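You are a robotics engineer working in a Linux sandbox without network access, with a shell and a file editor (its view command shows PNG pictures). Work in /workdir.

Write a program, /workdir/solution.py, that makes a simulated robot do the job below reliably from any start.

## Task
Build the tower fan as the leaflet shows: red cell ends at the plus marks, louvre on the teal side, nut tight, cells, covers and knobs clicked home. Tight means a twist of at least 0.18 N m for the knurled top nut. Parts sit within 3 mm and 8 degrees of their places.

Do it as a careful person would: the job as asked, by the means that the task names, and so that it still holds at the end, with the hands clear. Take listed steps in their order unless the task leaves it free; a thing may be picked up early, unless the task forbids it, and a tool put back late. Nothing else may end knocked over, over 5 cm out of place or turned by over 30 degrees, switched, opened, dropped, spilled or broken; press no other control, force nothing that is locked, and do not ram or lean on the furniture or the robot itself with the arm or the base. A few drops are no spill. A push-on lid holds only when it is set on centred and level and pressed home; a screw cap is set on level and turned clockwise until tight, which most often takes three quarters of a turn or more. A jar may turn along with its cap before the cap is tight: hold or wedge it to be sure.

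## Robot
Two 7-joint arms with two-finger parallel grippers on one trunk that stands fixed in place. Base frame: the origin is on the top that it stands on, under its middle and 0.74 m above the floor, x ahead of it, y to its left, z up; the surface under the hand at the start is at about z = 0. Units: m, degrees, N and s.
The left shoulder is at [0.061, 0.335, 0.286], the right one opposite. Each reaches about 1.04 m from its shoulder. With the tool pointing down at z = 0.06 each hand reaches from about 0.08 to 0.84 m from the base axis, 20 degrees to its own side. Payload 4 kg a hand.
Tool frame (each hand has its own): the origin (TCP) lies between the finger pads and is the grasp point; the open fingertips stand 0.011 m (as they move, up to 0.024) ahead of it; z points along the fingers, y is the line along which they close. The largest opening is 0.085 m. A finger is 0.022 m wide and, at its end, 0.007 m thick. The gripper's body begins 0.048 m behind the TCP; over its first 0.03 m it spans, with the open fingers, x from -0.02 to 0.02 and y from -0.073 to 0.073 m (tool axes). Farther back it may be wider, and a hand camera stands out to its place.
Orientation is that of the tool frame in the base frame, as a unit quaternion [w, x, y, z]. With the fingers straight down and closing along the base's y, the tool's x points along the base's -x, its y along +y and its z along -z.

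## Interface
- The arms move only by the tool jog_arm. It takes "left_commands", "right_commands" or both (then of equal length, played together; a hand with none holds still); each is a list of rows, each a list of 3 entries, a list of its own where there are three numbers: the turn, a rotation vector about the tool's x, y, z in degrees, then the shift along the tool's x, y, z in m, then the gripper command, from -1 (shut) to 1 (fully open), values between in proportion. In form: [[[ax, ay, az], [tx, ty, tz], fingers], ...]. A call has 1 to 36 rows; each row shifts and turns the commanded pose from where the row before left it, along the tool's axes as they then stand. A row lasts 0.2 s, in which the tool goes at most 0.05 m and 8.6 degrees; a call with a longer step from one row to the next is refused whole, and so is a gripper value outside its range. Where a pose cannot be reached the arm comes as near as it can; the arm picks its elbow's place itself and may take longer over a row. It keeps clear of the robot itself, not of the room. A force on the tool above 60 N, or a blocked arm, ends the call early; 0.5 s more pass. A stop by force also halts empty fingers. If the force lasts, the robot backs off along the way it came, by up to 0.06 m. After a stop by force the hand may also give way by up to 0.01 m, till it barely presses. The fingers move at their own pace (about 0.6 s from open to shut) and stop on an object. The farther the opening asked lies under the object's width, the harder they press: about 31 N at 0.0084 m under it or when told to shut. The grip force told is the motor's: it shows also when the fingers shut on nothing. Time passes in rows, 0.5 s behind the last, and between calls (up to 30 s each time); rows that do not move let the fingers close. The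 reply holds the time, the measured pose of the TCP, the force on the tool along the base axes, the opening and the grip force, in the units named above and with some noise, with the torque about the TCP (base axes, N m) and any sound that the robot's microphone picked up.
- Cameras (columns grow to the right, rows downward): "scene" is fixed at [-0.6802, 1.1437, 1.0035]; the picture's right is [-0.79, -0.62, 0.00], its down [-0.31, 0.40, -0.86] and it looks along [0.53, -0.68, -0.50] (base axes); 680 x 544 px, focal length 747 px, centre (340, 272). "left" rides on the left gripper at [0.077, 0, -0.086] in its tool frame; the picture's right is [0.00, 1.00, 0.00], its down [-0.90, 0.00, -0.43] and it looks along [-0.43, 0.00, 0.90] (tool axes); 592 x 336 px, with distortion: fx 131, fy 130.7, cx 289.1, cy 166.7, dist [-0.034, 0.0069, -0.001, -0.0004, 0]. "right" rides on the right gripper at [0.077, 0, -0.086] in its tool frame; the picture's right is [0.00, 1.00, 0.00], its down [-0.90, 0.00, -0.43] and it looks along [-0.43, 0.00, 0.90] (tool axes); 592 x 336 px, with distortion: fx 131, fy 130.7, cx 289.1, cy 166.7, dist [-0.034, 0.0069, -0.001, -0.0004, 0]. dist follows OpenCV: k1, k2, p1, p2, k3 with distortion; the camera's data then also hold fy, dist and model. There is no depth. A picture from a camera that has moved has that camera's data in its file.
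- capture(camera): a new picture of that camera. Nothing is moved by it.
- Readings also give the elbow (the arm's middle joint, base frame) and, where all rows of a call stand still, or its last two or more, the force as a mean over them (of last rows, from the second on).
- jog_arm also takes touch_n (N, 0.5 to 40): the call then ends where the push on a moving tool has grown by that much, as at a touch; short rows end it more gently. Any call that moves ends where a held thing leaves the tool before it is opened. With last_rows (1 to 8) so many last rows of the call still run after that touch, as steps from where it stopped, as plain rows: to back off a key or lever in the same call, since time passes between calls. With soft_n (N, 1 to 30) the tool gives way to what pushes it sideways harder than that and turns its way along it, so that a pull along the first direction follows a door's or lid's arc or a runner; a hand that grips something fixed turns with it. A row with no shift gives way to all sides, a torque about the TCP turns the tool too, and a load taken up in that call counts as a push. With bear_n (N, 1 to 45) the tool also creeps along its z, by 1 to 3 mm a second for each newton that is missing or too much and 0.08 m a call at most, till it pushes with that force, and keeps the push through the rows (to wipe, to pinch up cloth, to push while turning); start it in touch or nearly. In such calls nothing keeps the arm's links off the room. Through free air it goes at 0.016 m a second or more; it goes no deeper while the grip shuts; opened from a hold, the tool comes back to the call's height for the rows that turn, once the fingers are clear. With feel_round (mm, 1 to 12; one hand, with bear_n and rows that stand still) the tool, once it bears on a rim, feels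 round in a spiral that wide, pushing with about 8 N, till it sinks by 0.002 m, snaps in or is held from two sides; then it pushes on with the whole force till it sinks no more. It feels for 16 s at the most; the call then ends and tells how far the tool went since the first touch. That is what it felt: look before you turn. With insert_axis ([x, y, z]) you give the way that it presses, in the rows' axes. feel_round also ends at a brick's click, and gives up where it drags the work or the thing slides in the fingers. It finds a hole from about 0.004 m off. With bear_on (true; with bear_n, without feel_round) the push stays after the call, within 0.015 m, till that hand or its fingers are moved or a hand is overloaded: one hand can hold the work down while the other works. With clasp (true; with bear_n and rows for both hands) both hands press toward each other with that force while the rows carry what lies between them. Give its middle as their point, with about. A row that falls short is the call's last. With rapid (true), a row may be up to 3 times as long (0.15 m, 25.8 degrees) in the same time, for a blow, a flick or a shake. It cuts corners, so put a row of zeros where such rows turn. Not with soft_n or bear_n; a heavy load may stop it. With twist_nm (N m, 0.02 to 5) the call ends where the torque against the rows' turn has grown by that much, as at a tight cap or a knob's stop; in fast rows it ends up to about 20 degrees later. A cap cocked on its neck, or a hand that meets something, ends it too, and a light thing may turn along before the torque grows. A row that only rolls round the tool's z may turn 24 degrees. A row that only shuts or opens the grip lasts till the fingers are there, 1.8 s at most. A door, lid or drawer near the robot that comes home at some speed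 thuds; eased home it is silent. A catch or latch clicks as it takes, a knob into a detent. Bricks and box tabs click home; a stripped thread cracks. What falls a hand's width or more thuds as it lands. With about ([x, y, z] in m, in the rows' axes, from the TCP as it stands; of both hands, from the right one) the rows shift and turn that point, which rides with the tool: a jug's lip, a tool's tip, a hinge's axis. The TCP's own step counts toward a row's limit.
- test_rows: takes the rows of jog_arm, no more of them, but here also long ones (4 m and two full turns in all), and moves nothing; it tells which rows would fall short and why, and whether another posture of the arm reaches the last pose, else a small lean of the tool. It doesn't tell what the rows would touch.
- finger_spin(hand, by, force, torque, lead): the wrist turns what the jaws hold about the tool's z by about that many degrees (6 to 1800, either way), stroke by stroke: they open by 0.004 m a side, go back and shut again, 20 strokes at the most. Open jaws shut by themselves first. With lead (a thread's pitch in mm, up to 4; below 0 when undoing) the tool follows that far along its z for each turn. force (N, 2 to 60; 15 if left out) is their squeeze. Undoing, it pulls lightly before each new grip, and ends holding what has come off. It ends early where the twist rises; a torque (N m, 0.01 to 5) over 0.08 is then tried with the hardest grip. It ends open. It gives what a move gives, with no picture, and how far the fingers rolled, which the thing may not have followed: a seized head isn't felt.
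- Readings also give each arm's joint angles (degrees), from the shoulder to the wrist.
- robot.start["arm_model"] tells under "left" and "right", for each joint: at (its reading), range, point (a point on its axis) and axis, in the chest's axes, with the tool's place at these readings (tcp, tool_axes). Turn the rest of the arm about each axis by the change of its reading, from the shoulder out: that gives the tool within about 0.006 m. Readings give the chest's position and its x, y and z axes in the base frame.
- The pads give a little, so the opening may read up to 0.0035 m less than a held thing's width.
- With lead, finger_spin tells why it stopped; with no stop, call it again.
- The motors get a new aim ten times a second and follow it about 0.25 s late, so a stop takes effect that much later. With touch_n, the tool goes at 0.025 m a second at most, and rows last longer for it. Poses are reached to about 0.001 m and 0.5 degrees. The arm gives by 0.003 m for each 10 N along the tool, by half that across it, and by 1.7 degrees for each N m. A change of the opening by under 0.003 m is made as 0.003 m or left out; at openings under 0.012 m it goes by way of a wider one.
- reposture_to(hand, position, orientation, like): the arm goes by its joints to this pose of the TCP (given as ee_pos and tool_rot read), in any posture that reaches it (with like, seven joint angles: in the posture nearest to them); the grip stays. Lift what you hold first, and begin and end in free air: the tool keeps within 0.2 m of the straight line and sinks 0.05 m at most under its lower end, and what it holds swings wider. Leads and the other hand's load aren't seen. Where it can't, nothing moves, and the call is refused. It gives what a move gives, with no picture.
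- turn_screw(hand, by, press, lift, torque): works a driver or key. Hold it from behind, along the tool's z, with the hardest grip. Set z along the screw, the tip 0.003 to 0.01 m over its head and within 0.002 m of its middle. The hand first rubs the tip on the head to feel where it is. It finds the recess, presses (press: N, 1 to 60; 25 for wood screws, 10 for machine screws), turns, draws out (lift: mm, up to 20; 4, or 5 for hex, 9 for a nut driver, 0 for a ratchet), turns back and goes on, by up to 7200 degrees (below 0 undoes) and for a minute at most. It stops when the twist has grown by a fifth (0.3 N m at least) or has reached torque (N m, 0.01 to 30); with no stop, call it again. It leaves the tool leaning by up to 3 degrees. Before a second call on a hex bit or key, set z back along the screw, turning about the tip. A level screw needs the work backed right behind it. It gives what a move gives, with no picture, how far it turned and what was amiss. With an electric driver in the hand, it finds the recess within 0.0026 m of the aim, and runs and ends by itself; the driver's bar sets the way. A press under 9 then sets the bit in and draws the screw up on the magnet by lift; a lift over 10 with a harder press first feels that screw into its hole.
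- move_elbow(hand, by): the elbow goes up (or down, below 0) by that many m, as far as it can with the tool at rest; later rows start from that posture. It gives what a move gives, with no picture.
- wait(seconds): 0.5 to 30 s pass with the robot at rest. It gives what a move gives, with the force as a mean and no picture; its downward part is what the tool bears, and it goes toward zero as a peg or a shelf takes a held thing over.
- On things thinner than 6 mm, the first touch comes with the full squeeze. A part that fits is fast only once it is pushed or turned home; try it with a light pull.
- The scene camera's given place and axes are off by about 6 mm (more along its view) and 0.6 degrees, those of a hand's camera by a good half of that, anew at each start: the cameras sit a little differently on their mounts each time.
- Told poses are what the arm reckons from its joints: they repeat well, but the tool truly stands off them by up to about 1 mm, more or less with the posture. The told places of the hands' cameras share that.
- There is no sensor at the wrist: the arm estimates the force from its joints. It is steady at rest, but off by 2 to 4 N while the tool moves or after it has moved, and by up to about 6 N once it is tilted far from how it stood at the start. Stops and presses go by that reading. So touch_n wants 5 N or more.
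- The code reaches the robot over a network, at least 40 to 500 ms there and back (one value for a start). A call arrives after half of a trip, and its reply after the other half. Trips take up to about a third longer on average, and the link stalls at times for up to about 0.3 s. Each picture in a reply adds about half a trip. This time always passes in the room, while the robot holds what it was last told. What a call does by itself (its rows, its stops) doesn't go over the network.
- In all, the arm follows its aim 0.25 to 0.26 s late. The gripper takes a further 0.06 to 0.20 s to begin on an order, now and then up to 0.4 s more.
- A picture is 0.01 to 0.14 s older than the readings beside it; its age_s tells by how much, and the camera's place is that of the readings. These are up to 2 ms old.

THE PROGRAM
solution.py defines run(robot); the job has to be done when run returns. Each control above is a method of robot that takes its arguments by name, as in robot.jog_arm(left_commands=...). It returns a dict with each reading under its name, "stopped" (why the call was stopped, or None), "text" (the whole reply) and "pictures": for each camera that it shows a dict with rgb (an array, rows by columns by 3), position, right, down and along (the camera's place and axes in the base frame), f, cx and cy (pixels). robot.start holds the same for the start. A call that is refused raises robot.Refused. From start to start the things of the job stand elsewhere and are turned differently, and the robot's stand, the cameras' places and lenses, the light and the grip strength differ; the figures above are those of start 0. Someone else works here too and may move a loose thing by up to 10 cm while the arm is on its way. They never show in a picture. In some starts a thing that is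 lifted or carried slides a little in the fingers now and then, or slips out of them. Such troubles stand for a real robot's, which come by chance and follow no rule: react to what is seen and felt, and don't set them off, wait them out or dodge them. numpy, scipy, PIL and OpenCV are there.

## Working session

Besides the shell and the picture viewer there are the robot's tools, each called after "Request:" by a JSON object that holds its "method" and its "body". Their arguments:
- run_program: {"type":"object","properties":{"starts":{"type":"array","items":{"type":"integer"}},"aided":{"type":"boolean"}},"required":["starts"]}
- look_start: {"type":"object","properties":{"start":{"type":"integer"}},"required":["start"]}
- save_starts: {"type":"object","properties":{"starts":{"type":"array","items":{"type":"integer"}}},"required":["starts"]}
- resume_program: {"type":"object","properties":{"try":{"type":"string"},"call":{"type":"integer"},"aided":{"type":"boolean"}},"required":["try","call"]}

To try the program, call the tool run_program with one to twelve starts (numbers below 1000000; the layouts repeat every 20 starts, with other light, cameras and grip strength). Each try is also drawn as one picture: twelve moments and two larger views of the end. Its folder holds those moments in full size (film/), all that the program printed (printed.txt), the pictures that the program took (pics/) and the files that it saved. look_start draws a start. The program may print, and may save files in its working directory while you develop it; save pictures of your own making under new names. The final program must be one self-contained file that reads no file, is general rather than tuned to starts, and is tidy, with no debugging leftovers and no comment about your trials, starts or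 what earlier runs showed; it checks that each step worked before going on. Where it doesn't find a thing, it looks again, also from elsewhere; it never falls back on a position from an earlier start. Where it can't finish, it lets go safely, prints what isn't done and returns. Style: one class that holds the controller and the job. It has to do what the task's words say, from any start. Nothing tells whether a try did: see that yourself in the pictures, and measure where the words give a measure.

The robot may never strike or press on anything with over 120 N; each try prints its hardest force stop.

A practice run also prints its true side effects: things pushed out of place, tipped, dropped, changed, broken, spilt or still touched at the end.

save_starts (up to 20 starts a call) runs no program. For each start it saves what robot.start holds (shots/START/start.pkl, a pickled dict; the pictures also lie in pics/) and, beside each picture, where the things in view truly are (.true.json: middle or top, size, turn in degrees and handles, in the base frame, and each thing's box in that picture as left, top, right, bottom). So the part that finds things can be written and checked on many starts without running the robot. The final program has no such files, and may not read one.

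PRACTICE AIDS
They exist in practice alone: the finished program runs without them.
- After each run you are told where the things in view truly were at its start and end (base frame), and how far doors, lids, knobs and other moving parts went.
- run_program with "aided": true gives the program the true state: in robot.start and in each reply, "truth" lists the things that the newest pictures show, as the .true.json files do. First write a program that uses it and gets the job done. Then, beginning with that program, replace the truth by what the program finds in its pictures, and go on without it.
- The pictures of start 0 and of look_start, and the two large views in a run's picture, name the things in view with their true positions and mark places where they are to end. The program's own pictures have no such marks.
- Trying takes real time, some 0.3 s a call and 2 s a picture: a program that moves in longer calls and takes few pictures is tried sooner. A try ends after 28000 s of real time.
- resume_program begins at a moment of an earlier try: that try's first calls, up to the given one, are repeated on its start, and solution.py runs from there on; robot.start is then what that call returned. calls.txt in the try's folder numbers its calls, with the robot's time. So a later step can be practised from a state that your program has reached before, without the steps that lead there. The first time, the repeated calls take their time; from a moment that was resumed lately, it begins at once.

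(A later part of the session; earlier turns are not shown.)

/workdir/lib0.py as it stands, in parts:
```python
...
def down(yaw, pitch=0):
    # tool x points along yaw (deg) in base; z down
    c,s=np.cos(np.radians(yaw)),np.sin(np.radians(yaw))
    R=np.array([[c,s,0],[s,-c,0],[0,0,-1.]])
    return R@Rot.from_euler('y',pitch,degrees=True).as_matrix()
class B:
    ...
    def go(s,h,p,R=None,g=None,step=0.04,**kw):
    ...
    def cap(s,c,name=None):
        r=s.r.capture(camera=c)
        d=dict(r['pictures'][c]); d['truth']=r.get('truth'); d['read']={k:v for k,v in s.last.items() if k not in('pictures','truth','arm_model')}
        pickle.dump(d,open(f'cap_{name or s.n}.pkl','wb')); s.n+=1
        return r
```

Request:
{"method": "run_program", "body": {"starts": [15], "aided": true}}

```text
start 15: the program ran to its end; ended at 39 s after 40 calls; force stops 0; side effects: none; picture: runs/003_start15/film.png
truly, at the start (base frame, m): tower base middle [0.202, -0.027, 0.076], turned -96.0 degrees; ring motor middle [0.261, 0.423, 0.009], turned -168.0 degrees; impeller drum middle [0.066, 0.14, 0.016], turned -33.0 degrees; impeller drum middle [0.42, 0.093, 0.016], turned 82.0 degrees; impeller drum middle [0.342, 0.344, 0.016], turned 164.0 degrees; grooved side middle [0.312, -0.171, 0.065], turned 120.0 degrees; grooved side middle [0.337, -0.215, 0.065], turned -60.0 degrees; slatted louvre middle [0.358, -0.296, 0.065], turned -60.0 degrees; intake mesh middle [0.4, -0.272, 0.065], turned -60.0 degrees; knurled top nut middle [0.234, -0.214, 0.01], turned -102.0 degrees; tower cell middle [0.332, 0.11, 0.009], turned 8.0 degrees; cell cover middle [0.224, 0.199, 0.011], turned -19.0 degrees; fluted knob middle [0.259, -0.388, 0.007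], turned 55.0 degrees; tower cell middle [0.311, 0.177, 0.009], turned -79.0 degrees; cell cover middle [0.196, 0.328, 0.011], turned -107.0 degrees; fluted knob middle [0.174, -0.347, 0.007], turned 79.0 degrees
truly, at the end (base frame, m): tower base middle [0.202, -0.027, 0.076], turned -96.0 degrees; ring motor middle [0.261, 0.423, 0.009], turned -168.0 degrees; top plate middle [0.059, -0.452, 0.011], turned 85.0 degrees; impeller drum middle [0.066, 0.14, 0.016], turned -33.0 degrees; impeller drum middle [0.42, 0.093, 0.016], turned 82.0 degrees; impeller drum middle [0.342, 0.344, 0.016], turned 164.0 degrees; grooved side middle [0.312, -0.171, 0.065], turned 120.0 degrees; grooved side middle [0.337, -0.215, 0.065], turned -60.0 degrees; slatted louvre middle [0.358, -0.296, 0.065], turned -60.0 degrees; intake mesh middle [0.4, -0.272, 0.065], turned -60.0 degrees; knurled top nut middle [0.234, -0.214, 0.01], turned -102.0 degrees; tower cell middle [0.332, 0.11, 0.009], turned 8.0 degrees; cell cover middle [0.224, 0.199, 0.011], turned -19.0 degrees; fluted knob middle [0.259, -0.388, 0.007], turned 55.0 degrees; tower cell middle [0.311, 0.177, 0.009], turned -79.0 degrees; cell cover middle [0.196, 0.328, 0.011], turned -107.0 degrees
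2] err [ 0.2 -0.6 -0.3] [ 0.3 -0.2  0.2] None [2.3, 17.9, -33.3, 112.2, 39.5, 37.8, 118.6] []
go left [0.44 0.16 0.11] err [0.3 0.7 0. ] [-0.2  0.2  0. ] None [35.0, 22.9, 1.4, 131.4, 72.1, 13.7, 77.1] []
go left [0.5  0.04 0.22] err [-1.2 -1.4  0.2] [-0.  -0.  -0.2] None [27.3, 24.5, -22.1, 100.3, 39.0, 45.4, 108.7] []
go left [0.44 0.04 0.11] err [ 1.3  0.9 -0.1] [-0.1 -0.  -0.1] None [40.6, 30.3, -11.3, 116.3, 57.7, 29.2, 80.2] []
go left [ 0.5  -0.08  0.22] err [ 0.5 -0.4 -0.4] [ 0.2 -0.   0.3] None [39.7, 35.5, -22.3, 81.8, 40.9, 57.1, 102.6] []
go left [ 0.44 -0.08  0.11] err [ 0.1  0.3 -0.6] [-0.  -0.  -0.1] None [48.8, 39.5, -15.0, 97.2, 49.8, 42.0, 83.2] []
go left [0.3  0.   0.25] err [-0.8  0.5  0.1] [-0.3  0.5  0.1] None [26.6, 20.3, -37.1, 97.2, 13.5, 66.4, 112.5] []
go left [ 0.272 -0.027  0.2  ] err [ 0.2  0.3 -0.2] [ 0.3 -0.3  0.1] None [33.5, 25.7, -36.1, 100.3, 16.9, 60.0, 104.3] []
go left [ 0.202 -0.027  0.18 ] err [-0.5  0.4  0.5] [ 0.1  0.2 -0.2] None [40.7, 23.5, -37.2, 108.2, 17.6, 54.0, 94.1] []
go left [ 0.2515 -0.0765  0.2   ] err [ 0.7 -0.2 -0.5] [-0.4 -0.1 -0.2] None [34.4, 32.8, -46.6, 94.0, 25.5, 64.3, 137.5] []
go left [ 0.202 -0.027  0.18 ] err [0.1 0.2 0.3] [ 0.3  0.4 -0. ] None [33.5, 26.6, -48.4, 108.2, 24.5, 55.7, 132.0] []
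go left [ 0.202 -0.097  0.2  ] err [ 0.2 -0.7  0.2] [-0.6 -0.4  0.2] None [35.8, 38.2, -58.7, 93.0, 33.9, 69.0, 168.0] []
go left [ 0.202 -0.027  0.18 ] err [-0.5  0.4 -0.8] [0.2 0.3 0.3] None [23.5, 35.7, -67.8, 108.1, 37.9, 62.3, 163.1] []
go left [ 0.1525 -0.0765  0.2   ] err [ 0.2 -0.6  0.7] [-0.   0.1 -0.3] None [34.6, 69.3, -106.6, 99.6, 66.2, 101.6, 175.4] []
go left [ 0.202 -0.027  0.18 ] err [ 0.5  1.1 -0.7] [ 0.1  0.1 -0.2] None [25.5, 75.8, -112.7, 107.9, 68.6, 106.1, 175.7] []
go left [0.202 0.063 0.2  ] err [-0.7 -0.7  1.1] [ 0.2 -0.   0.4] None [11.6, 65.3, -114.1, 119.0, 56.7, 97.1, 131.5] []
go left [0.202 0.043 0.04 ] err [-0.5  1.  -0.5] [ 0.1 -0.1 -0.2] None [16.9, 81.4, -93.9, 128.3, 80.7, 87.9, 124.9] []
go left [0.202 0.063 0.2  ] err [ 0.8 -0.8  0.8] [ 0.1  0.1 -0.2] None [11.4, 65.3, -114.0, 119.0, 56.9, 97.0, 132.4] []
go left [ 0.112 -0.027  0.2  ] err [-0.5 -1.  -1. ] [ 0.3 -0.1  0.3] None [30.2, 43.6, -85.5, 109.2, 45.5, 73.5, 49.1] []
go left [ 0.132 -0.027  0.04 ] err [-0.8  0.3 -0.3] [ 0.   0.  -0.3] None [37.1, 56.4, -66.2, 120.3, 68.0, 55.3, 37.1] []
go left [ 0.112 -0.027  0.2  ] err [0.6 1.1 0.7] [-0.1  0.   0.2] None [29.4, 42.9, -85.8, 109.7, 45.3, 72.9, 49.6] []
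```

```bash
cd /workdir; ls -R runs/003_start15 | head -80; head -c 7000 runs/003_start15/printed.txt | cut -c1-1500; cat runs/003_start15/calls.txt | head
```

```text
runs/003_start15:
calls.txt
cap_0.pkl
cap_1.pkl
cap_10.pkl
cap_11.pkl
cap_12.pkl
cap_13.pkl
cap_14.pkl
cap_15.pkl
cap_16.pkl
cap_17.pkl
cap_2.pkl
cap_3.pkl
cap_4.pkl
cap_5.pkl
cap_6.pkl
cap_7.pkl
cap_8.pkl
cap_9.pkl
film
film.png
pics
printed.txt
solution.py

runs/003_start15/film:
00_0s.png
01_6s.png
02_6s.png
03_12s.png
04_17s.png
05_17s.png
06_23s.png
07_23s.png
08_30s.png
09_36s.png
10_36s.png
11_39s.png

runs/003_start15/pics:
000_left.json
000_left.png
000_right.json
000_right.png
000_scene.json
000_scene.png
002_left.json
002_left.png
004_left.json
004_left.png
007_left.json
007_left.png
009_left.json
009_left.png
011_left.json
011_left.png
014_left.json
014_left.png
016_left.json
016_left.png
018_left.json
018_left.png
021_left.json
021_left.png
023_left.json
023_left.png
025_left.json
025_left.png
027_left.json
027_left.png
030_left.json
030_left.png
032_left.json
032_left.png
034_left.json
034_left.png
036_left.json
036_left.png
040_left.json
dict_keys(['stopped', 'text', 'clock', 'left_ee_pos', 'left_tool_rot', 'left_contact_force', 'left_torque', 'left_gripper_width', 'left_grasp_force', 'left_joint angles', 'left_elbow', 'right_ee_pos', 'right_tool_rot', 'right_contact_force', 'right_torque', 'right_gripper_width', 'right_grasp_force', 'right_joint angles', 'right_elbow', 'chest position', 'chest axes', 'truth', 'pictures', 'arm_model'])
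[{'name': 'tower base', 'centre': [0.202, -0.027, 0.076], 'size': [0.108, 0.132, 0.152], 'yaw': -96.0, 'tilt': 0, 'foot_top_z': [0.0, 0.152]}, {'name': 'ring motor', 'centre': [0.261, 0.423, 0.009], 'size': [0.04, 0.04, 0.018], 'yaw': -168.0, 'tilt': 0, 'foot_top_z': [0.0, 0.018]}, {'name': 'impeller drum', 'centre': [0.066, 0.14, 0.016], 'size': [0.039, 0.039, 0.032], 'yaw': -33.0, 'tilt': 0, 'foot_top_z': [0.0, 0.032]}, {'name': 'impeller drum', 'centre': [0.42, 0.093, 0.016], 'size': [0.039, 0.039, 0.032], 'yaw': 82.0, 'tilt': 0, 'foot_top_z': [0.0, 0.032]}, {'name': 'impeller drum', 'centre': [0.342, 0.344, 0.016], 'size': [0.039, 0.039, 0.032], 'yaw': 164.0, 'tilt': 0, 'foot_top_z': [0.0, 0.032]}, {'name': 'grooved side', 'centre': [0.312, -0.171, 0.065], 'size': [0.01, 0.054, 0.118], 'yaw': 120.0, 'tilt': 0, 'foot_top_z': [0.006, 0.124]}, {'name': 'grooved side', 'centre': [0.337, -0.215, 0.065], 'size': [0.01, 0.054, 0.118], 'yaw': -60.0, 'tilt': 0, 'foot_top_z': [0.006, 0.124]}, {'name': 'slatted louvre', 'centre': [0.358, -0.296, 0.065], 'size': [0.055, 0.003, 0.117], 'yaw': -60.0, 'tilt': 3, 'foot_top_z': [0.006, 0.123]}, {'name': 'intake mesh', 'centre': [0.4, -0.272, 0.065], 'size': [0.055, 0.003, 0.117], 'yaw': -60.0, 'tilt': 3, 'foot_top_z': [0.006, 0.123]}, {'name': 'knurled top nut', 'centre': [0.234, -0.214, 0.01], 'size': [0.025, 0.025, 0.02], 'yaw': -102.0, 'tilt': 0, 'foot_top_z': [0.0, 0.02]}, {'name': 'tower cell', 'centre': [0.332, 0.11, 0.009], 'size':
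go right [ 0.35 -0.5   0.35] err [ 0.1 -0.5  0.7] [0.3 0.1 0. ] None [-93.0, 29.9, -96.8, 93.2, 29.3, 90.5, 175.5] []
clock: 3.2
left_ee_pos: [0.4095, 0.2088, 0.2966]
left_tool_rot: [0.001, 0.001, 1.0, 0.0]
left_contact_force: [0.0, -0.1, 0.0]
left_torque: [0.02, 0.0, 0.02]
left_gripper_width: 0.0851
left_grasp_force: 0.0
left_joint angles: [-19.4, 14.8, -48.3, 96.8, 11.5, 73.5, 148.7]
left_elbow: [0.155, 0.3712, 0.694]
right_ee_pos: [0.3501, -0.5005, 0.3507]
right_tool_rot: [0.001, 0.0, 1.0, 0.003]
right_contact_force: [1.8, 1.0, 0.0]
right_torque: [-0.07, 0.47, 0.21]
right_gripper_width: 0.0851
right_grasp_force: 0.0
right_joint angles: [-93.0, 29.9, -96.8, 93.2, 29.3, 90.5, 175.5]
right_elbow: [0.0371, -0.533, 0.6539]
right joints allow a turn about the tool's z of: [360.0, -30.0]
chest position: [0.0001, -0.0002, 0.2859]
chest axes: [[1.0, -0.0001, 0.0], [0.0001, 1.0, 0.0], [0.0, 0.0, 1.0]]
dict_keys(['stopped', 'text', 'taken', 'truth', 'pictures']) taken
go left [0.5  0.16 0.22] err [ 0.2 -0.6 -0.3] [ 0.3 -0.2  0.2] None [2.3, 17.9, -33.3, 112.2, 39.5, 37.8, 118.6] []
go left [0.44 0.16 0.11] err [0.3 0.7 0. ] [-0.2  0.2  0. ] None [35.0, 22.9, 1.4, 131.4, 72.1, 13.7, 77.1] []
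go left [0.5  0.04 0.22] err [-1.2 -1.4  0.2] [-0.  -0.  -0.2] None [27.3, 24.5, -22.1, 100.3, 39.0, 45.4, 108.7] []
go left [0.44 0.04 0.11] err [ 1.3  0.9 -0.1] [-0.1 -0.  -0.1] None [40.6, 30.3, -11.3, 116.3, 57.7, 29.2, 80.2] []
go left [ 0.5  -0.08  0.22] err [ 0.5 -0.4 -0.4] [ 0.2 -0.   0.3] None [39.7, 35.5, -22.3, 81.8, 40.9, 57.1, 102.6] []
go left [ 0.44 -0.08  0.11] err [ 0.1  0.3 -0.6] [-0.  -0.  -0.1] None [48.8, 39.5, -15.0, 97.2, 49.8, 42.0, 83.2] []
go left [0.3  0.   0.25] err [-0.8  0.5  0.1] [-0.3  0.5  0.1] None [26.6, 20.3, -37.1, 97.2, 13.5, 66.4, 112.5] []
go left [ 0.272 -0.027  0.2  ] err [ 0.2  0.3 -0.2] [ 0.3 -0.3  0.1] None [33.5, 25.7, -36.1, 100.3, 16.9, 60.0, 104.3] []
go left [ 0.202 -0.027  0.18 ] err [-0.5  0.4  0.5] [ 0.1  0.2 -0.2] None [40.7, 23.5, -37.2, 108.2, 17.6, 54.0, 94.1] []
go left [ 0.2515 -0.0765  0.2   ] err [ 0.7 -0.2 -0.5] [-0.4 -0.1 -0.2] None [34.4, 32.8, -46.6, 94.0, 25.5, 64.3, 137.5] []
go left [ 0.202 -0.027  0.18 ] err [0.1 0.2 0.3] [ 0.3  0.4 -0. ] None [33.5, 26.6, -48.4, 108.2, 24.5, 55.7, 132.0] []
go left [ 0.202 -0.097  0.2  ] err [ 0.2 -0.7  0.2] [-0.6 -0.4  0.2] None [35.8, 38.2, -58.7, 93.0, 33.9, 69.0, 168.0] []
go left [ 0.202 -0.027  0.18 ] err [-0.5  0.4 -0.8] [0.2 0.3 0.3] None [23.5, 35.7, -67.8, 108.1, 37.9, 62.3, 163.1] []
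go left [ 0.1525 -0.0765  0.2   ] err [ 0.2 -0.6  0.7] [-0.   0.1 -0.3] None [34.6, 69.3, -106.6, 99.6, 66.2, 101.6, 175.4] []
go left [ 0.202 -0.027  0.18 ] err [ 0.5  1.1 -0.7] [ 0.1  0.1 -0.2] None [25.5, 75.8, -112.7, 107.9, 68.6, 106.1, 175.7] []
go left [0.202 0.063 0.2  ] err [-0.7 -0.7  1.1] [ 0.2 -0.   0.4] None [11.6, 65.3, -114.1, 119.0, 56.7, 97.1, 131.5] []
go left [0.202 0.043 0.04 ] err [-0.5  1.  -0.5] [ 0.1 -0.1 -0.2] None [16.9, 81.4, -93.9, 128.3, 80.7, 87.9, 124.9] []
go left [0.202 0.063 0.2  ] err [ 0.8 -0.8  0.8] [ 0.1  0.1 -0.2] None [11.4, 65.3, -114.0, 119.0, 56.9, 97.0, 132.4] []
go left [ 0.112 -0.027  0.2  ] err [-0.5 -1.  -1. ] [ 0.3 -0.1  0.3] None [30.2, 43.6, -85.5, 109.2, 45.5, 73.5, 49.1] []
go left [ 0.132 -0.027  0.04 ] err [-0.8  0.3 -0.3] [ 0.   0.  -0.3] None [37.1, 56.4, -66.2, 120.3, 68.0, 55.3, 37.1] []
go left [ 0.112 -0.027  0.2  ] err [0.6 1.1 0.7] [-0.1  0.   0.2] None [29.4, 42.9, -85.8, 109.7, 45.3, 72.9, 49.6] []
1 3.2 s jog_arm
2 3.2 s capture
3 4.8 s jog_arm
4 4.8 s capture
5 6.3 s jog_arm
6 6.4 s capture
7 8.3 s jog_arm
8 8.3 s capture
9 10.5 s jog_arm
10 10.5 s capture
```

View /workdir/runs/003_start15/film.png

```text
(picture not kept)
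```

```bash
cd /workdir; cat > mont.py <<'EOF'
import sys,pickle,numpy as np
from PIL import Image,ImageDraw
def mont(files,out,cols=2,sc=1.5,crop=None,rot=False):
    ims=[]
    for f in files:
        a=pickle.load(open(f,'rb'))['rgb'] if f.endswith('pkl') else np.array(Image.open(f).convert('RGB'))
        im=Image.fromarray(a)
        if crop: im=im.crop(crop)
        if rot: im=im.rotate(180)
        im=im.resize((int(im.width*sc),int(im.height*sc)),Image.BICUBIC)
        ImageDraw.Draw(im).text((3,3),f.split('/')[-1],fill=(255,255,0))
        ims.append(im)
    w=max(i.width for i in ims);h=max(i.height for i in ims)
    W=Image.new('RGB',(w*cols,h*((len(ims)+cols-1)//cols)))
    for i,im in enumerate(ims): W.paste(im,(w*(i%cols),h*(i//cols)))
    W.save(out)
EOF
python3 -c "
from mont import *
mont([f'runs/003_start15/cap_{i}.pkl' for i in range(1,7)],'v/a.png',2,2,(60,0,530,270),True)
mont([f'runs/003_start15/cap_{i}.pkl' for i in range(8,18)],'v/b.png',3,2.2,(150,0,430,220))
"
```

```text
(no output)
```

View /workdir/v/a.png

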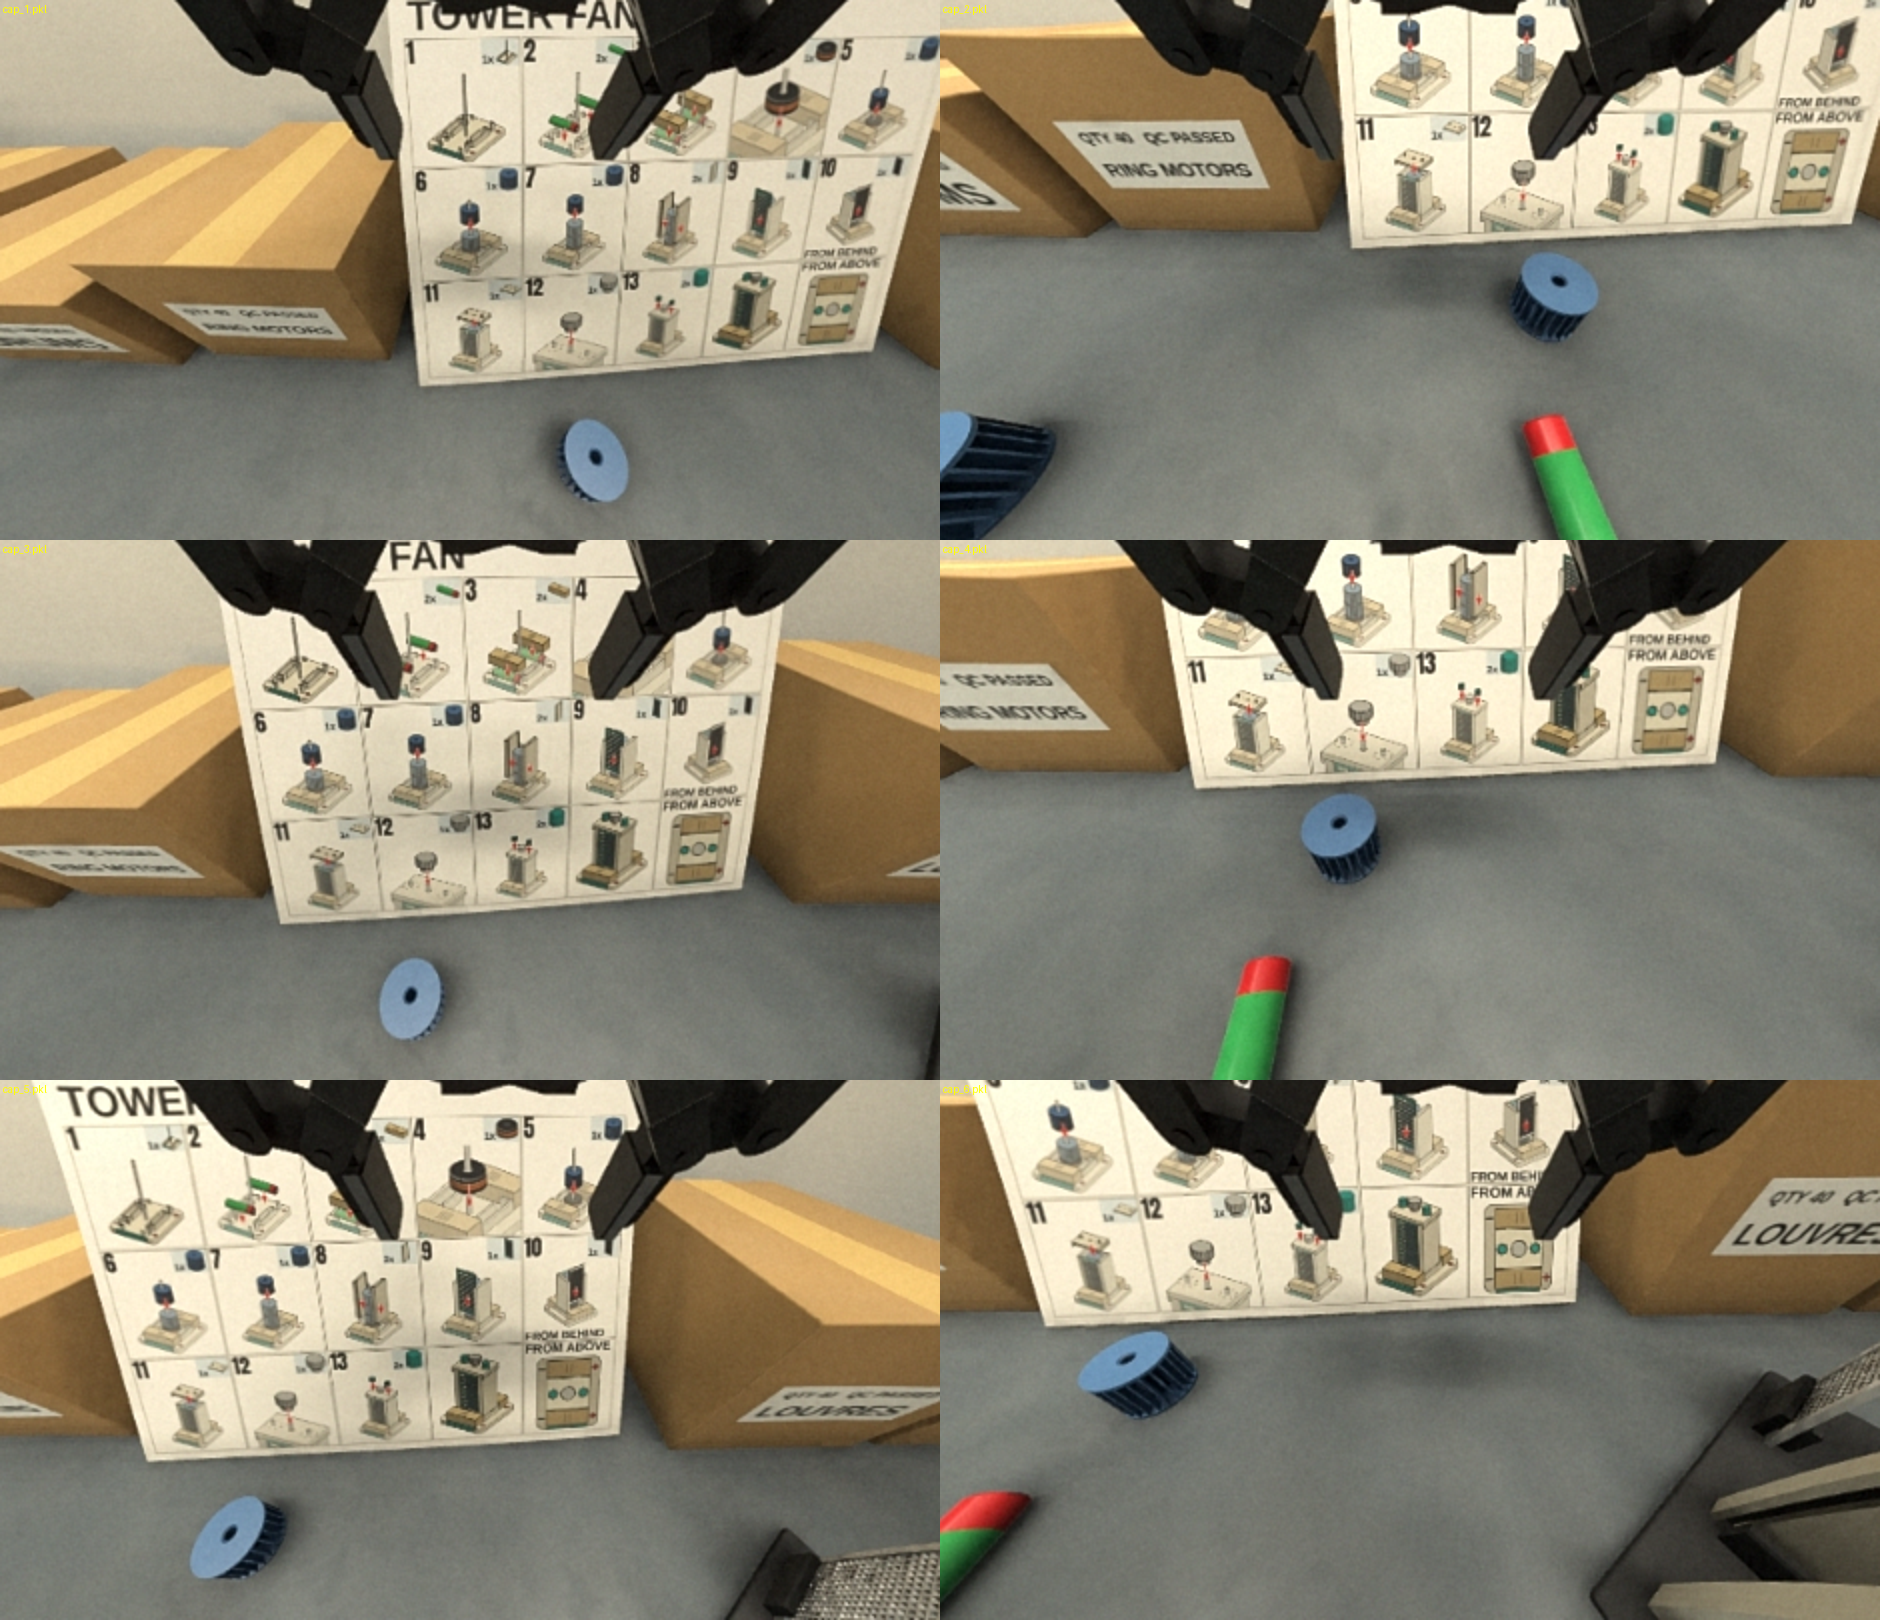

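View /workdir/v/b.png

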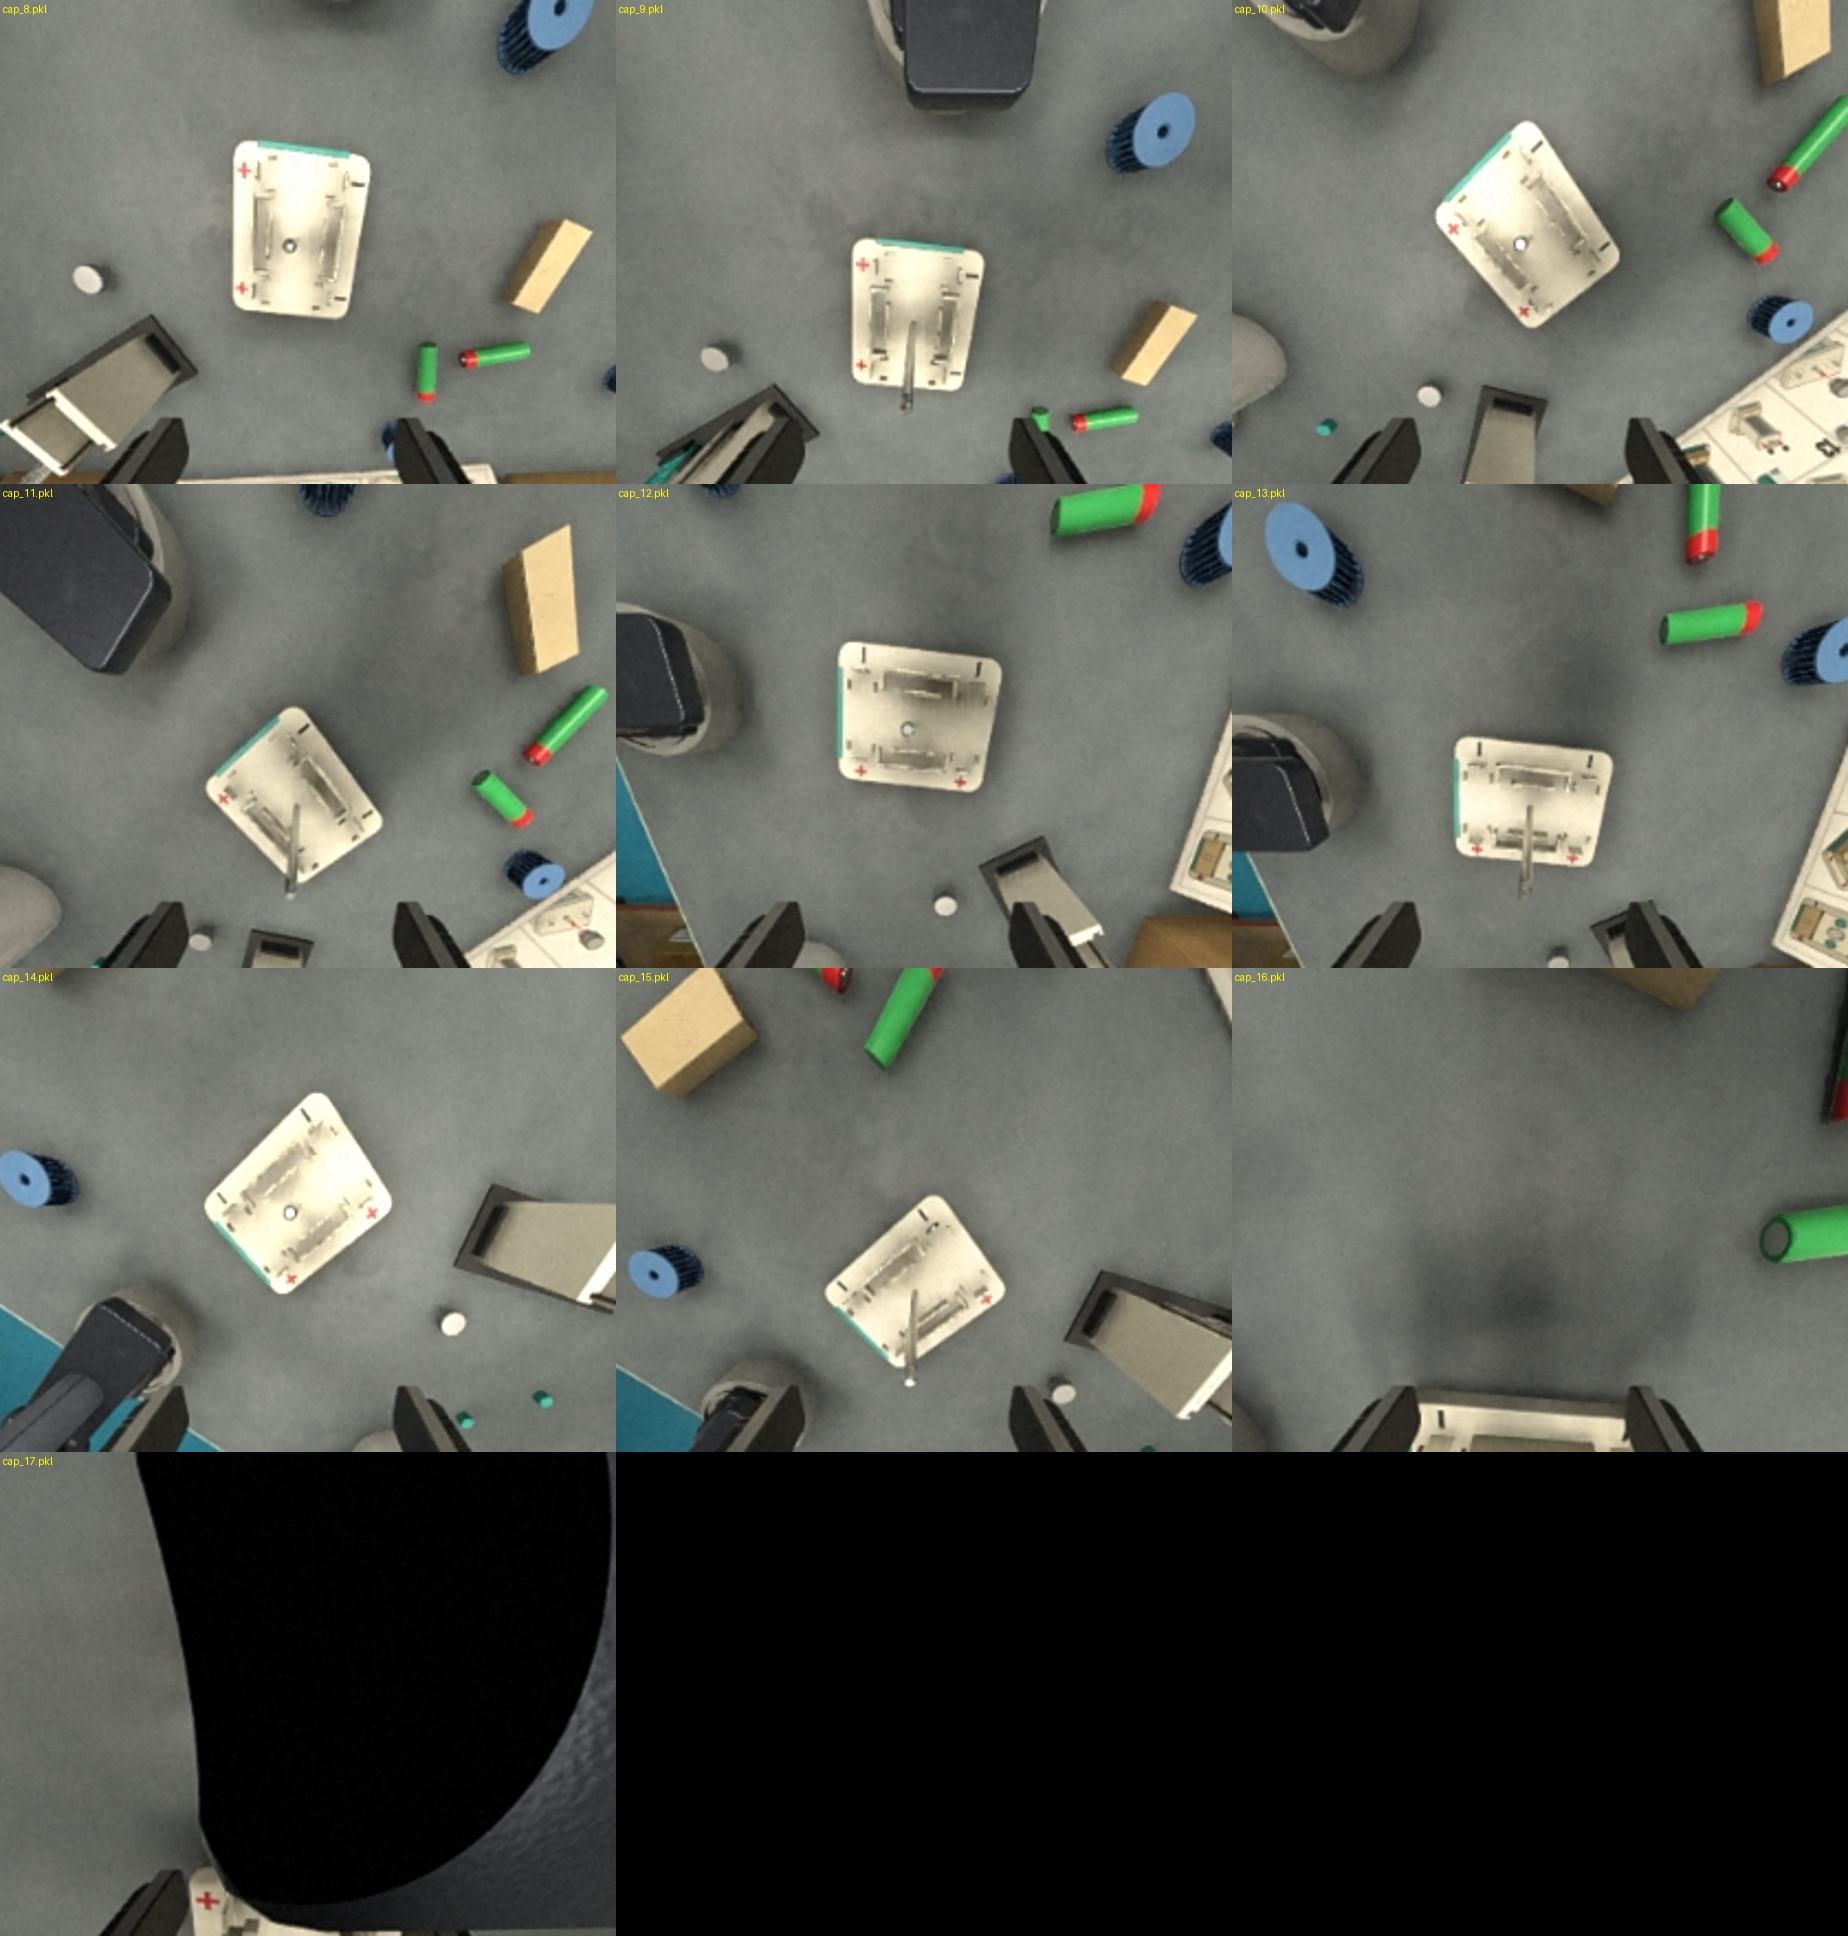

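```bash
cd /workdir; cat lib0.py > solution.py; cat >> solution.py <<'EOF'
def campose(c,yaw,pitch):
    R=down(yaw,pitch)
    return np.array(c)-R@np.array([0.077,0,-0.086]),R
def run(robot):
    b=B(robot)
    # start 10: base 0.20,0.02,-28
    T={t['name']:t for t in robot.start['truth']}
    c=np.array(T['tower base']['centre']); c[2]=0
    b.go('right',[0.42,-0.45,0.35],down(180))
    for yaw in (242,197,152,107):
        R=down(yaw)
        u=R[:,0]
        b.go('left',c+u*0.06+[0,0,0.22],R); b.cap('left')
        b.go('left',c+u*0.04+[0,0,0.22],R)
        for cam,pit in ((c+u*0.115+[0,0,0.14],0),(c+u*0.13+[0,0,0.09],-25)):
            p,R2=campose(cam,yaw,pit)
            if yaw in (197,152): continue
            b.go('left',p,R2); b.cap('left')
        b.go('left',c+u*0.04+[0,0,0.22],R)
    for yaw in (107,152,242):
        R=down(yaw); u=R[:,0]
        p,R2=campose(c+u*0.05+[0,0,0.28],yaw,0)
        b.go('left',p,R2); b.cap('left')
        v=R[:,1]
        p,R2=campose(c+u*0.0+[0,0,0.28],yaw,0)
        b.go('left',p,R2)
        p,R2=campose(c-u*0.04+[0,0,0.28],yaw,0)
        b.go('left',p,R2)
        p,R2=campose(c-u*0.045+[0,0,0.13],yaw,0)
        b.go('left',p,R2); b.cap('left')
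        p,R2=campose(c-u*0.045+[0,0,0.28],yaw,0)
        b.go('left',p,R2)
EOF
```

```text
(no output)
```

Request:
{"method": "run_program", "body": {"starts": [10], "aided": true}}

```text
start 10: the program ran to its end; ended at 59 s after 46 calls; force stops 0; side effects: none; picture: runs/004_start10/film.png
truly, at the start (base frame, m): tower base middle [0.196, 0.023, 0.076], turned -28.0 degrees; ring motor middle [0.111, -0.216, 0.009], turned 176.0 degrees; top plate middle [0.214, -0.206, 0.011], turned 156.0 degrees; impeller drum middle [0.384, 0.079, 0.016], turned -66.0 degrees; impeller drum middle [0.063, 0.224, 0.016], turned -145.0 degrees; grooved side middle [0.303, -0.307, 0.065], turned 117.0 degrees; grooved side middle [0.326, -0.351, 0.065], turned -63.0 degrees; slatted louvre middle [0.344, -0.433, 0.065], turned -63.0 degrees; intake mesh middle [0.386, -0.411, 0.065], turned -63.0 degrees; knurled top nut middle [0.051, -0.244, 0.01], turned -90.0 degrees; tower cell middle [-0.002, 0.177, 0.009], turned -64.0 degrees; cell cover middle [0.154, 0.23, 0.011], turned 111.0 degrees; fluted knob middle [0.159, -0.338, 0.007], turned -34.0 degrees; tower cell middle [0.253, 0.175, 0.009], turned -95.0 degrees; cell cover middle [0.197, 0.407, 0.011], turned 166.0 degrees; fluted knob middle [0.172, -0.445, 0.007], turned -178.0 degrees
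truly, at the end (base frame, m): tower base middle [0.147, 0.084, 0.076], turned -28.0 degrees; ring motor middle [0.111, -0.216, 0.009], turned 176.0 degrees; top plate middle [0.214, -0.206, 0.011], turned 156.0 degrees; impeller drum middle [0.384, 0.079, 0.016], turned -66.0 degrees; impeller drum middle [0.063, 0.224, 0.016], turned -145.0 degrees; grooved side middle [0.303, -0.307, 0.065], turned 117.0 degrees; grooved side middle [0.326, -0.351, 0.065], turned -63.0 degrees; slatted louvre middle [0.344, -0.433, 0.065], turned -63.0 degrees; intake mesh middle [0.386, -0.411, 0.065], turned -63.0 degrees; knurled top nut middle [0.051, -0.244, 0.01], turned -90.0 degrees; tower cell middle [-0.002, 0.177, 0.009], turned -64.0 degrees; cell cover middle [0.154, 0.23, 0.011], turned 111.0 degrees; fluted knob middle [0.159, -0.338, 0.007], turned -34.0 degrees; tower cell middle [0.253, 0.175, 0.009], turned -95.0 degrees; cell cover middle [0.197, 0.407, 0.011], turned 166.0 degrees; fluted knob middle [0.172, -0.445, 0.007], turned -178.0 degrees
one [50.0, 7.0, -22.8, 117.1, 3.4, 56.3, 133.4] []
go left [0.1785 0.0804 0.22  ] err [ 0.1 -0.4  0.3] [ 0.1  0.2 -0.2] None [-0.4, 10.5, -72.4, 120.5, 12.2, 56.7, 174.6] []
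go left [0.1843 0.0613 0.22  ] err [-0.2  0.   0. ] [-0.2 -0.3 -0.1] None [5.4, 16.3, -71.5, 117.4, 17.9, 58.9, 167.4] []
go left [0.1849 0.0593 0.054 ] err [ 1.2  0.4 -0.7] [0.3 0.  0.1] None [33.3, 35.6, -43.4, 132.1, 51.8, 31.0, 134.6] []
go left [0.189  0.0458 0.0446] err [-1.8  5.4  4.4] [ -0.3 -11.8  -0.1] None [67.7, 26.8, 6.6, 144.7, 52.8, -7.1, 137.8] []
go left [0.1843 0.0613 0.22  ] err [-0.3  1.2  0. ] [0.2 0.5 0.2] None [3.2, 16.4, -74.3, 118.2, 18.9, 58.3, 165.9] []
go left [ 0.2039 -0.0028  0.194 ] err [-0.4  0.2 -0.7] [-0.2 -0.4  0.2] None [20.8, 29.5, -64.7, 109.8, 30.4, 60.8, 154.3] []
go left [ 0.2185 -0.0506  0.194 ] err [-0.3 -1.1  0.2] [-0.1 -0.1 -0.3] None [27.7, 34.7, -61.2, 101.1, 33.5, 64.8, 153.6] []
go left [ 0.2302 -0.0889  0.194 ] err [ 0.5  0.3 -0.1] [ 0.  -0.2  0.2] None [32.3, 38.7, -58.8, 93.8, 35.1, 68.1, 153.6] []
go left [ 0.2317 -0.0937  0.044 ] err [ 0.3 -0.5 -0.1] [-0.1  0.2 -0.2] None [38.6, 51.0, -47.5, 102.6, 49.1, 49.2, 143.3] []
go left [ 0.2317 -0.0937  0.194 ] err [-0.5 -0.5  0.8] [ 0.1  0.2 -0.2] None [32.7, 39.3, -59.1, 92.9, 35.9, 68.6, 153.5] []
go left [0.2198 0.0103 0.194 ] err [-0.7  0.6 -0.4] [ 0.2 -0.1  0.3] None [23.9, 22.8, -52.2, 111.2, 21.7, 56.5, 121.4] []
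go left [ 0.264  -0.0131  0.194 ] err [ 0.4 -0.5 -0. ] [-0.  -0.1 -0.4] None [24.0, 28.2, -50.2, 103.7, 24.7, 59.9, 124.7] []
go left [ 0.2993 -0.0319  0.194 ] err [0.3 0.3 0.6] [0.  0.  0.2] None [24.3, 31.9, -48.6, 97.5, 26.5, 62.7, 126.8] []
go left [ 0.3037 -0.0343  0.044 ] err [-0.5 -0.3 -0.7] [0.1 0.1 0.1] None [31.8, 45.5, -37.4, 106.5, 40.4, 42.1, 115.6] []
go left [ 0.3037 -0.0343  0.194 ] err [-0.4  0.1  0.2] [-0.1  0.3 -0. ] None [23.8, 32.7, -49.5, 97.0, 27.5, 63.0, 126.4] []
go left [0.2087 0.0468 0.194 ] err [0.7 0.8 0.7] [ 0.3 -0.2  0. ] None [33.5, 12.8, -33.1, 117.5, 8.5, 52.1, 46.7] []
go left [0.2321 0.091  0.194 ] err [ 0.4  0.5 -0.1] [-0.4  0.2 -0.2] None [26.0, 8.9, -31.7, 121.8, 6.5, 50.5, 56.7] []
go left [0.2509 0.1263 0.194 ] err [ 0.7 -0.   0.2] [ 0.2 -0.3 -0.2] None [19.2, 6.9, -29.4, 123.7, 3.9, 50.4, 67.3] []
go left [0.2533 0.1307 0.044 ] err [-0.8  0.5 -0.1] [0.3 0.3 0.4] None [35.4, 29.1, -13.7, 136.6, 24.3, 16.8, 46.8] []
go left [0.2533 0.1307 0.194 ] err [-0.3  0.4  0.4] [-0.5 -0.1 -0.2] None [17.1, 6.2, -30.8, 124.5, 4.2, 49.8, 67.6] []
```

```bash
cd /workdir; python3 -c "
from mont import *
import glob,pickle
n=len(glob.glob('runs/004_start10/cap_*.pkl'))
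for i in range(n):
    d=pickle.load(open(f'runs/004_start10/cap_{i}.pkl','rb')); print(i,d['read']['clock'],[t['centre'] for t in d['truth'] if t['name']=='tower base'])
mont([f'runs/004_start10/cap_{i}.pkl' for i in range(n)],'v/a.png',3,1.1)
"
```

```text
0 5.8 [[0.196, 0.023, 0.076]]
1 9.1 [[0.147, 0.084, 0.076]]
2 11.0 [[0.147, 0.084, 0.076]]
3 15.4 [[0.147, 0.084, 0.076]]
4 19.6 [[0.147, 0.084, 0.076]]
5 24.9 [[0.147, 0.084, 0.076]]
6 28.0 [[0.147, 0.084, 0.076]]
7 30.9 [[0.145, 0.086, 0.078]]
8 35.0 [[0.147, 0.084, 0.076]]
9 39.1 [[0.147, 0.084, 0.076]]
10 43.1 [[0.147, 0.084, 0.076]]
11 47.2 [[0.147, 0.084, 0.076]]
12 52.5 [[0.147, 0.084, 0.076]]
13 56.7 [[0.147, 0.084, 0.076]]
```

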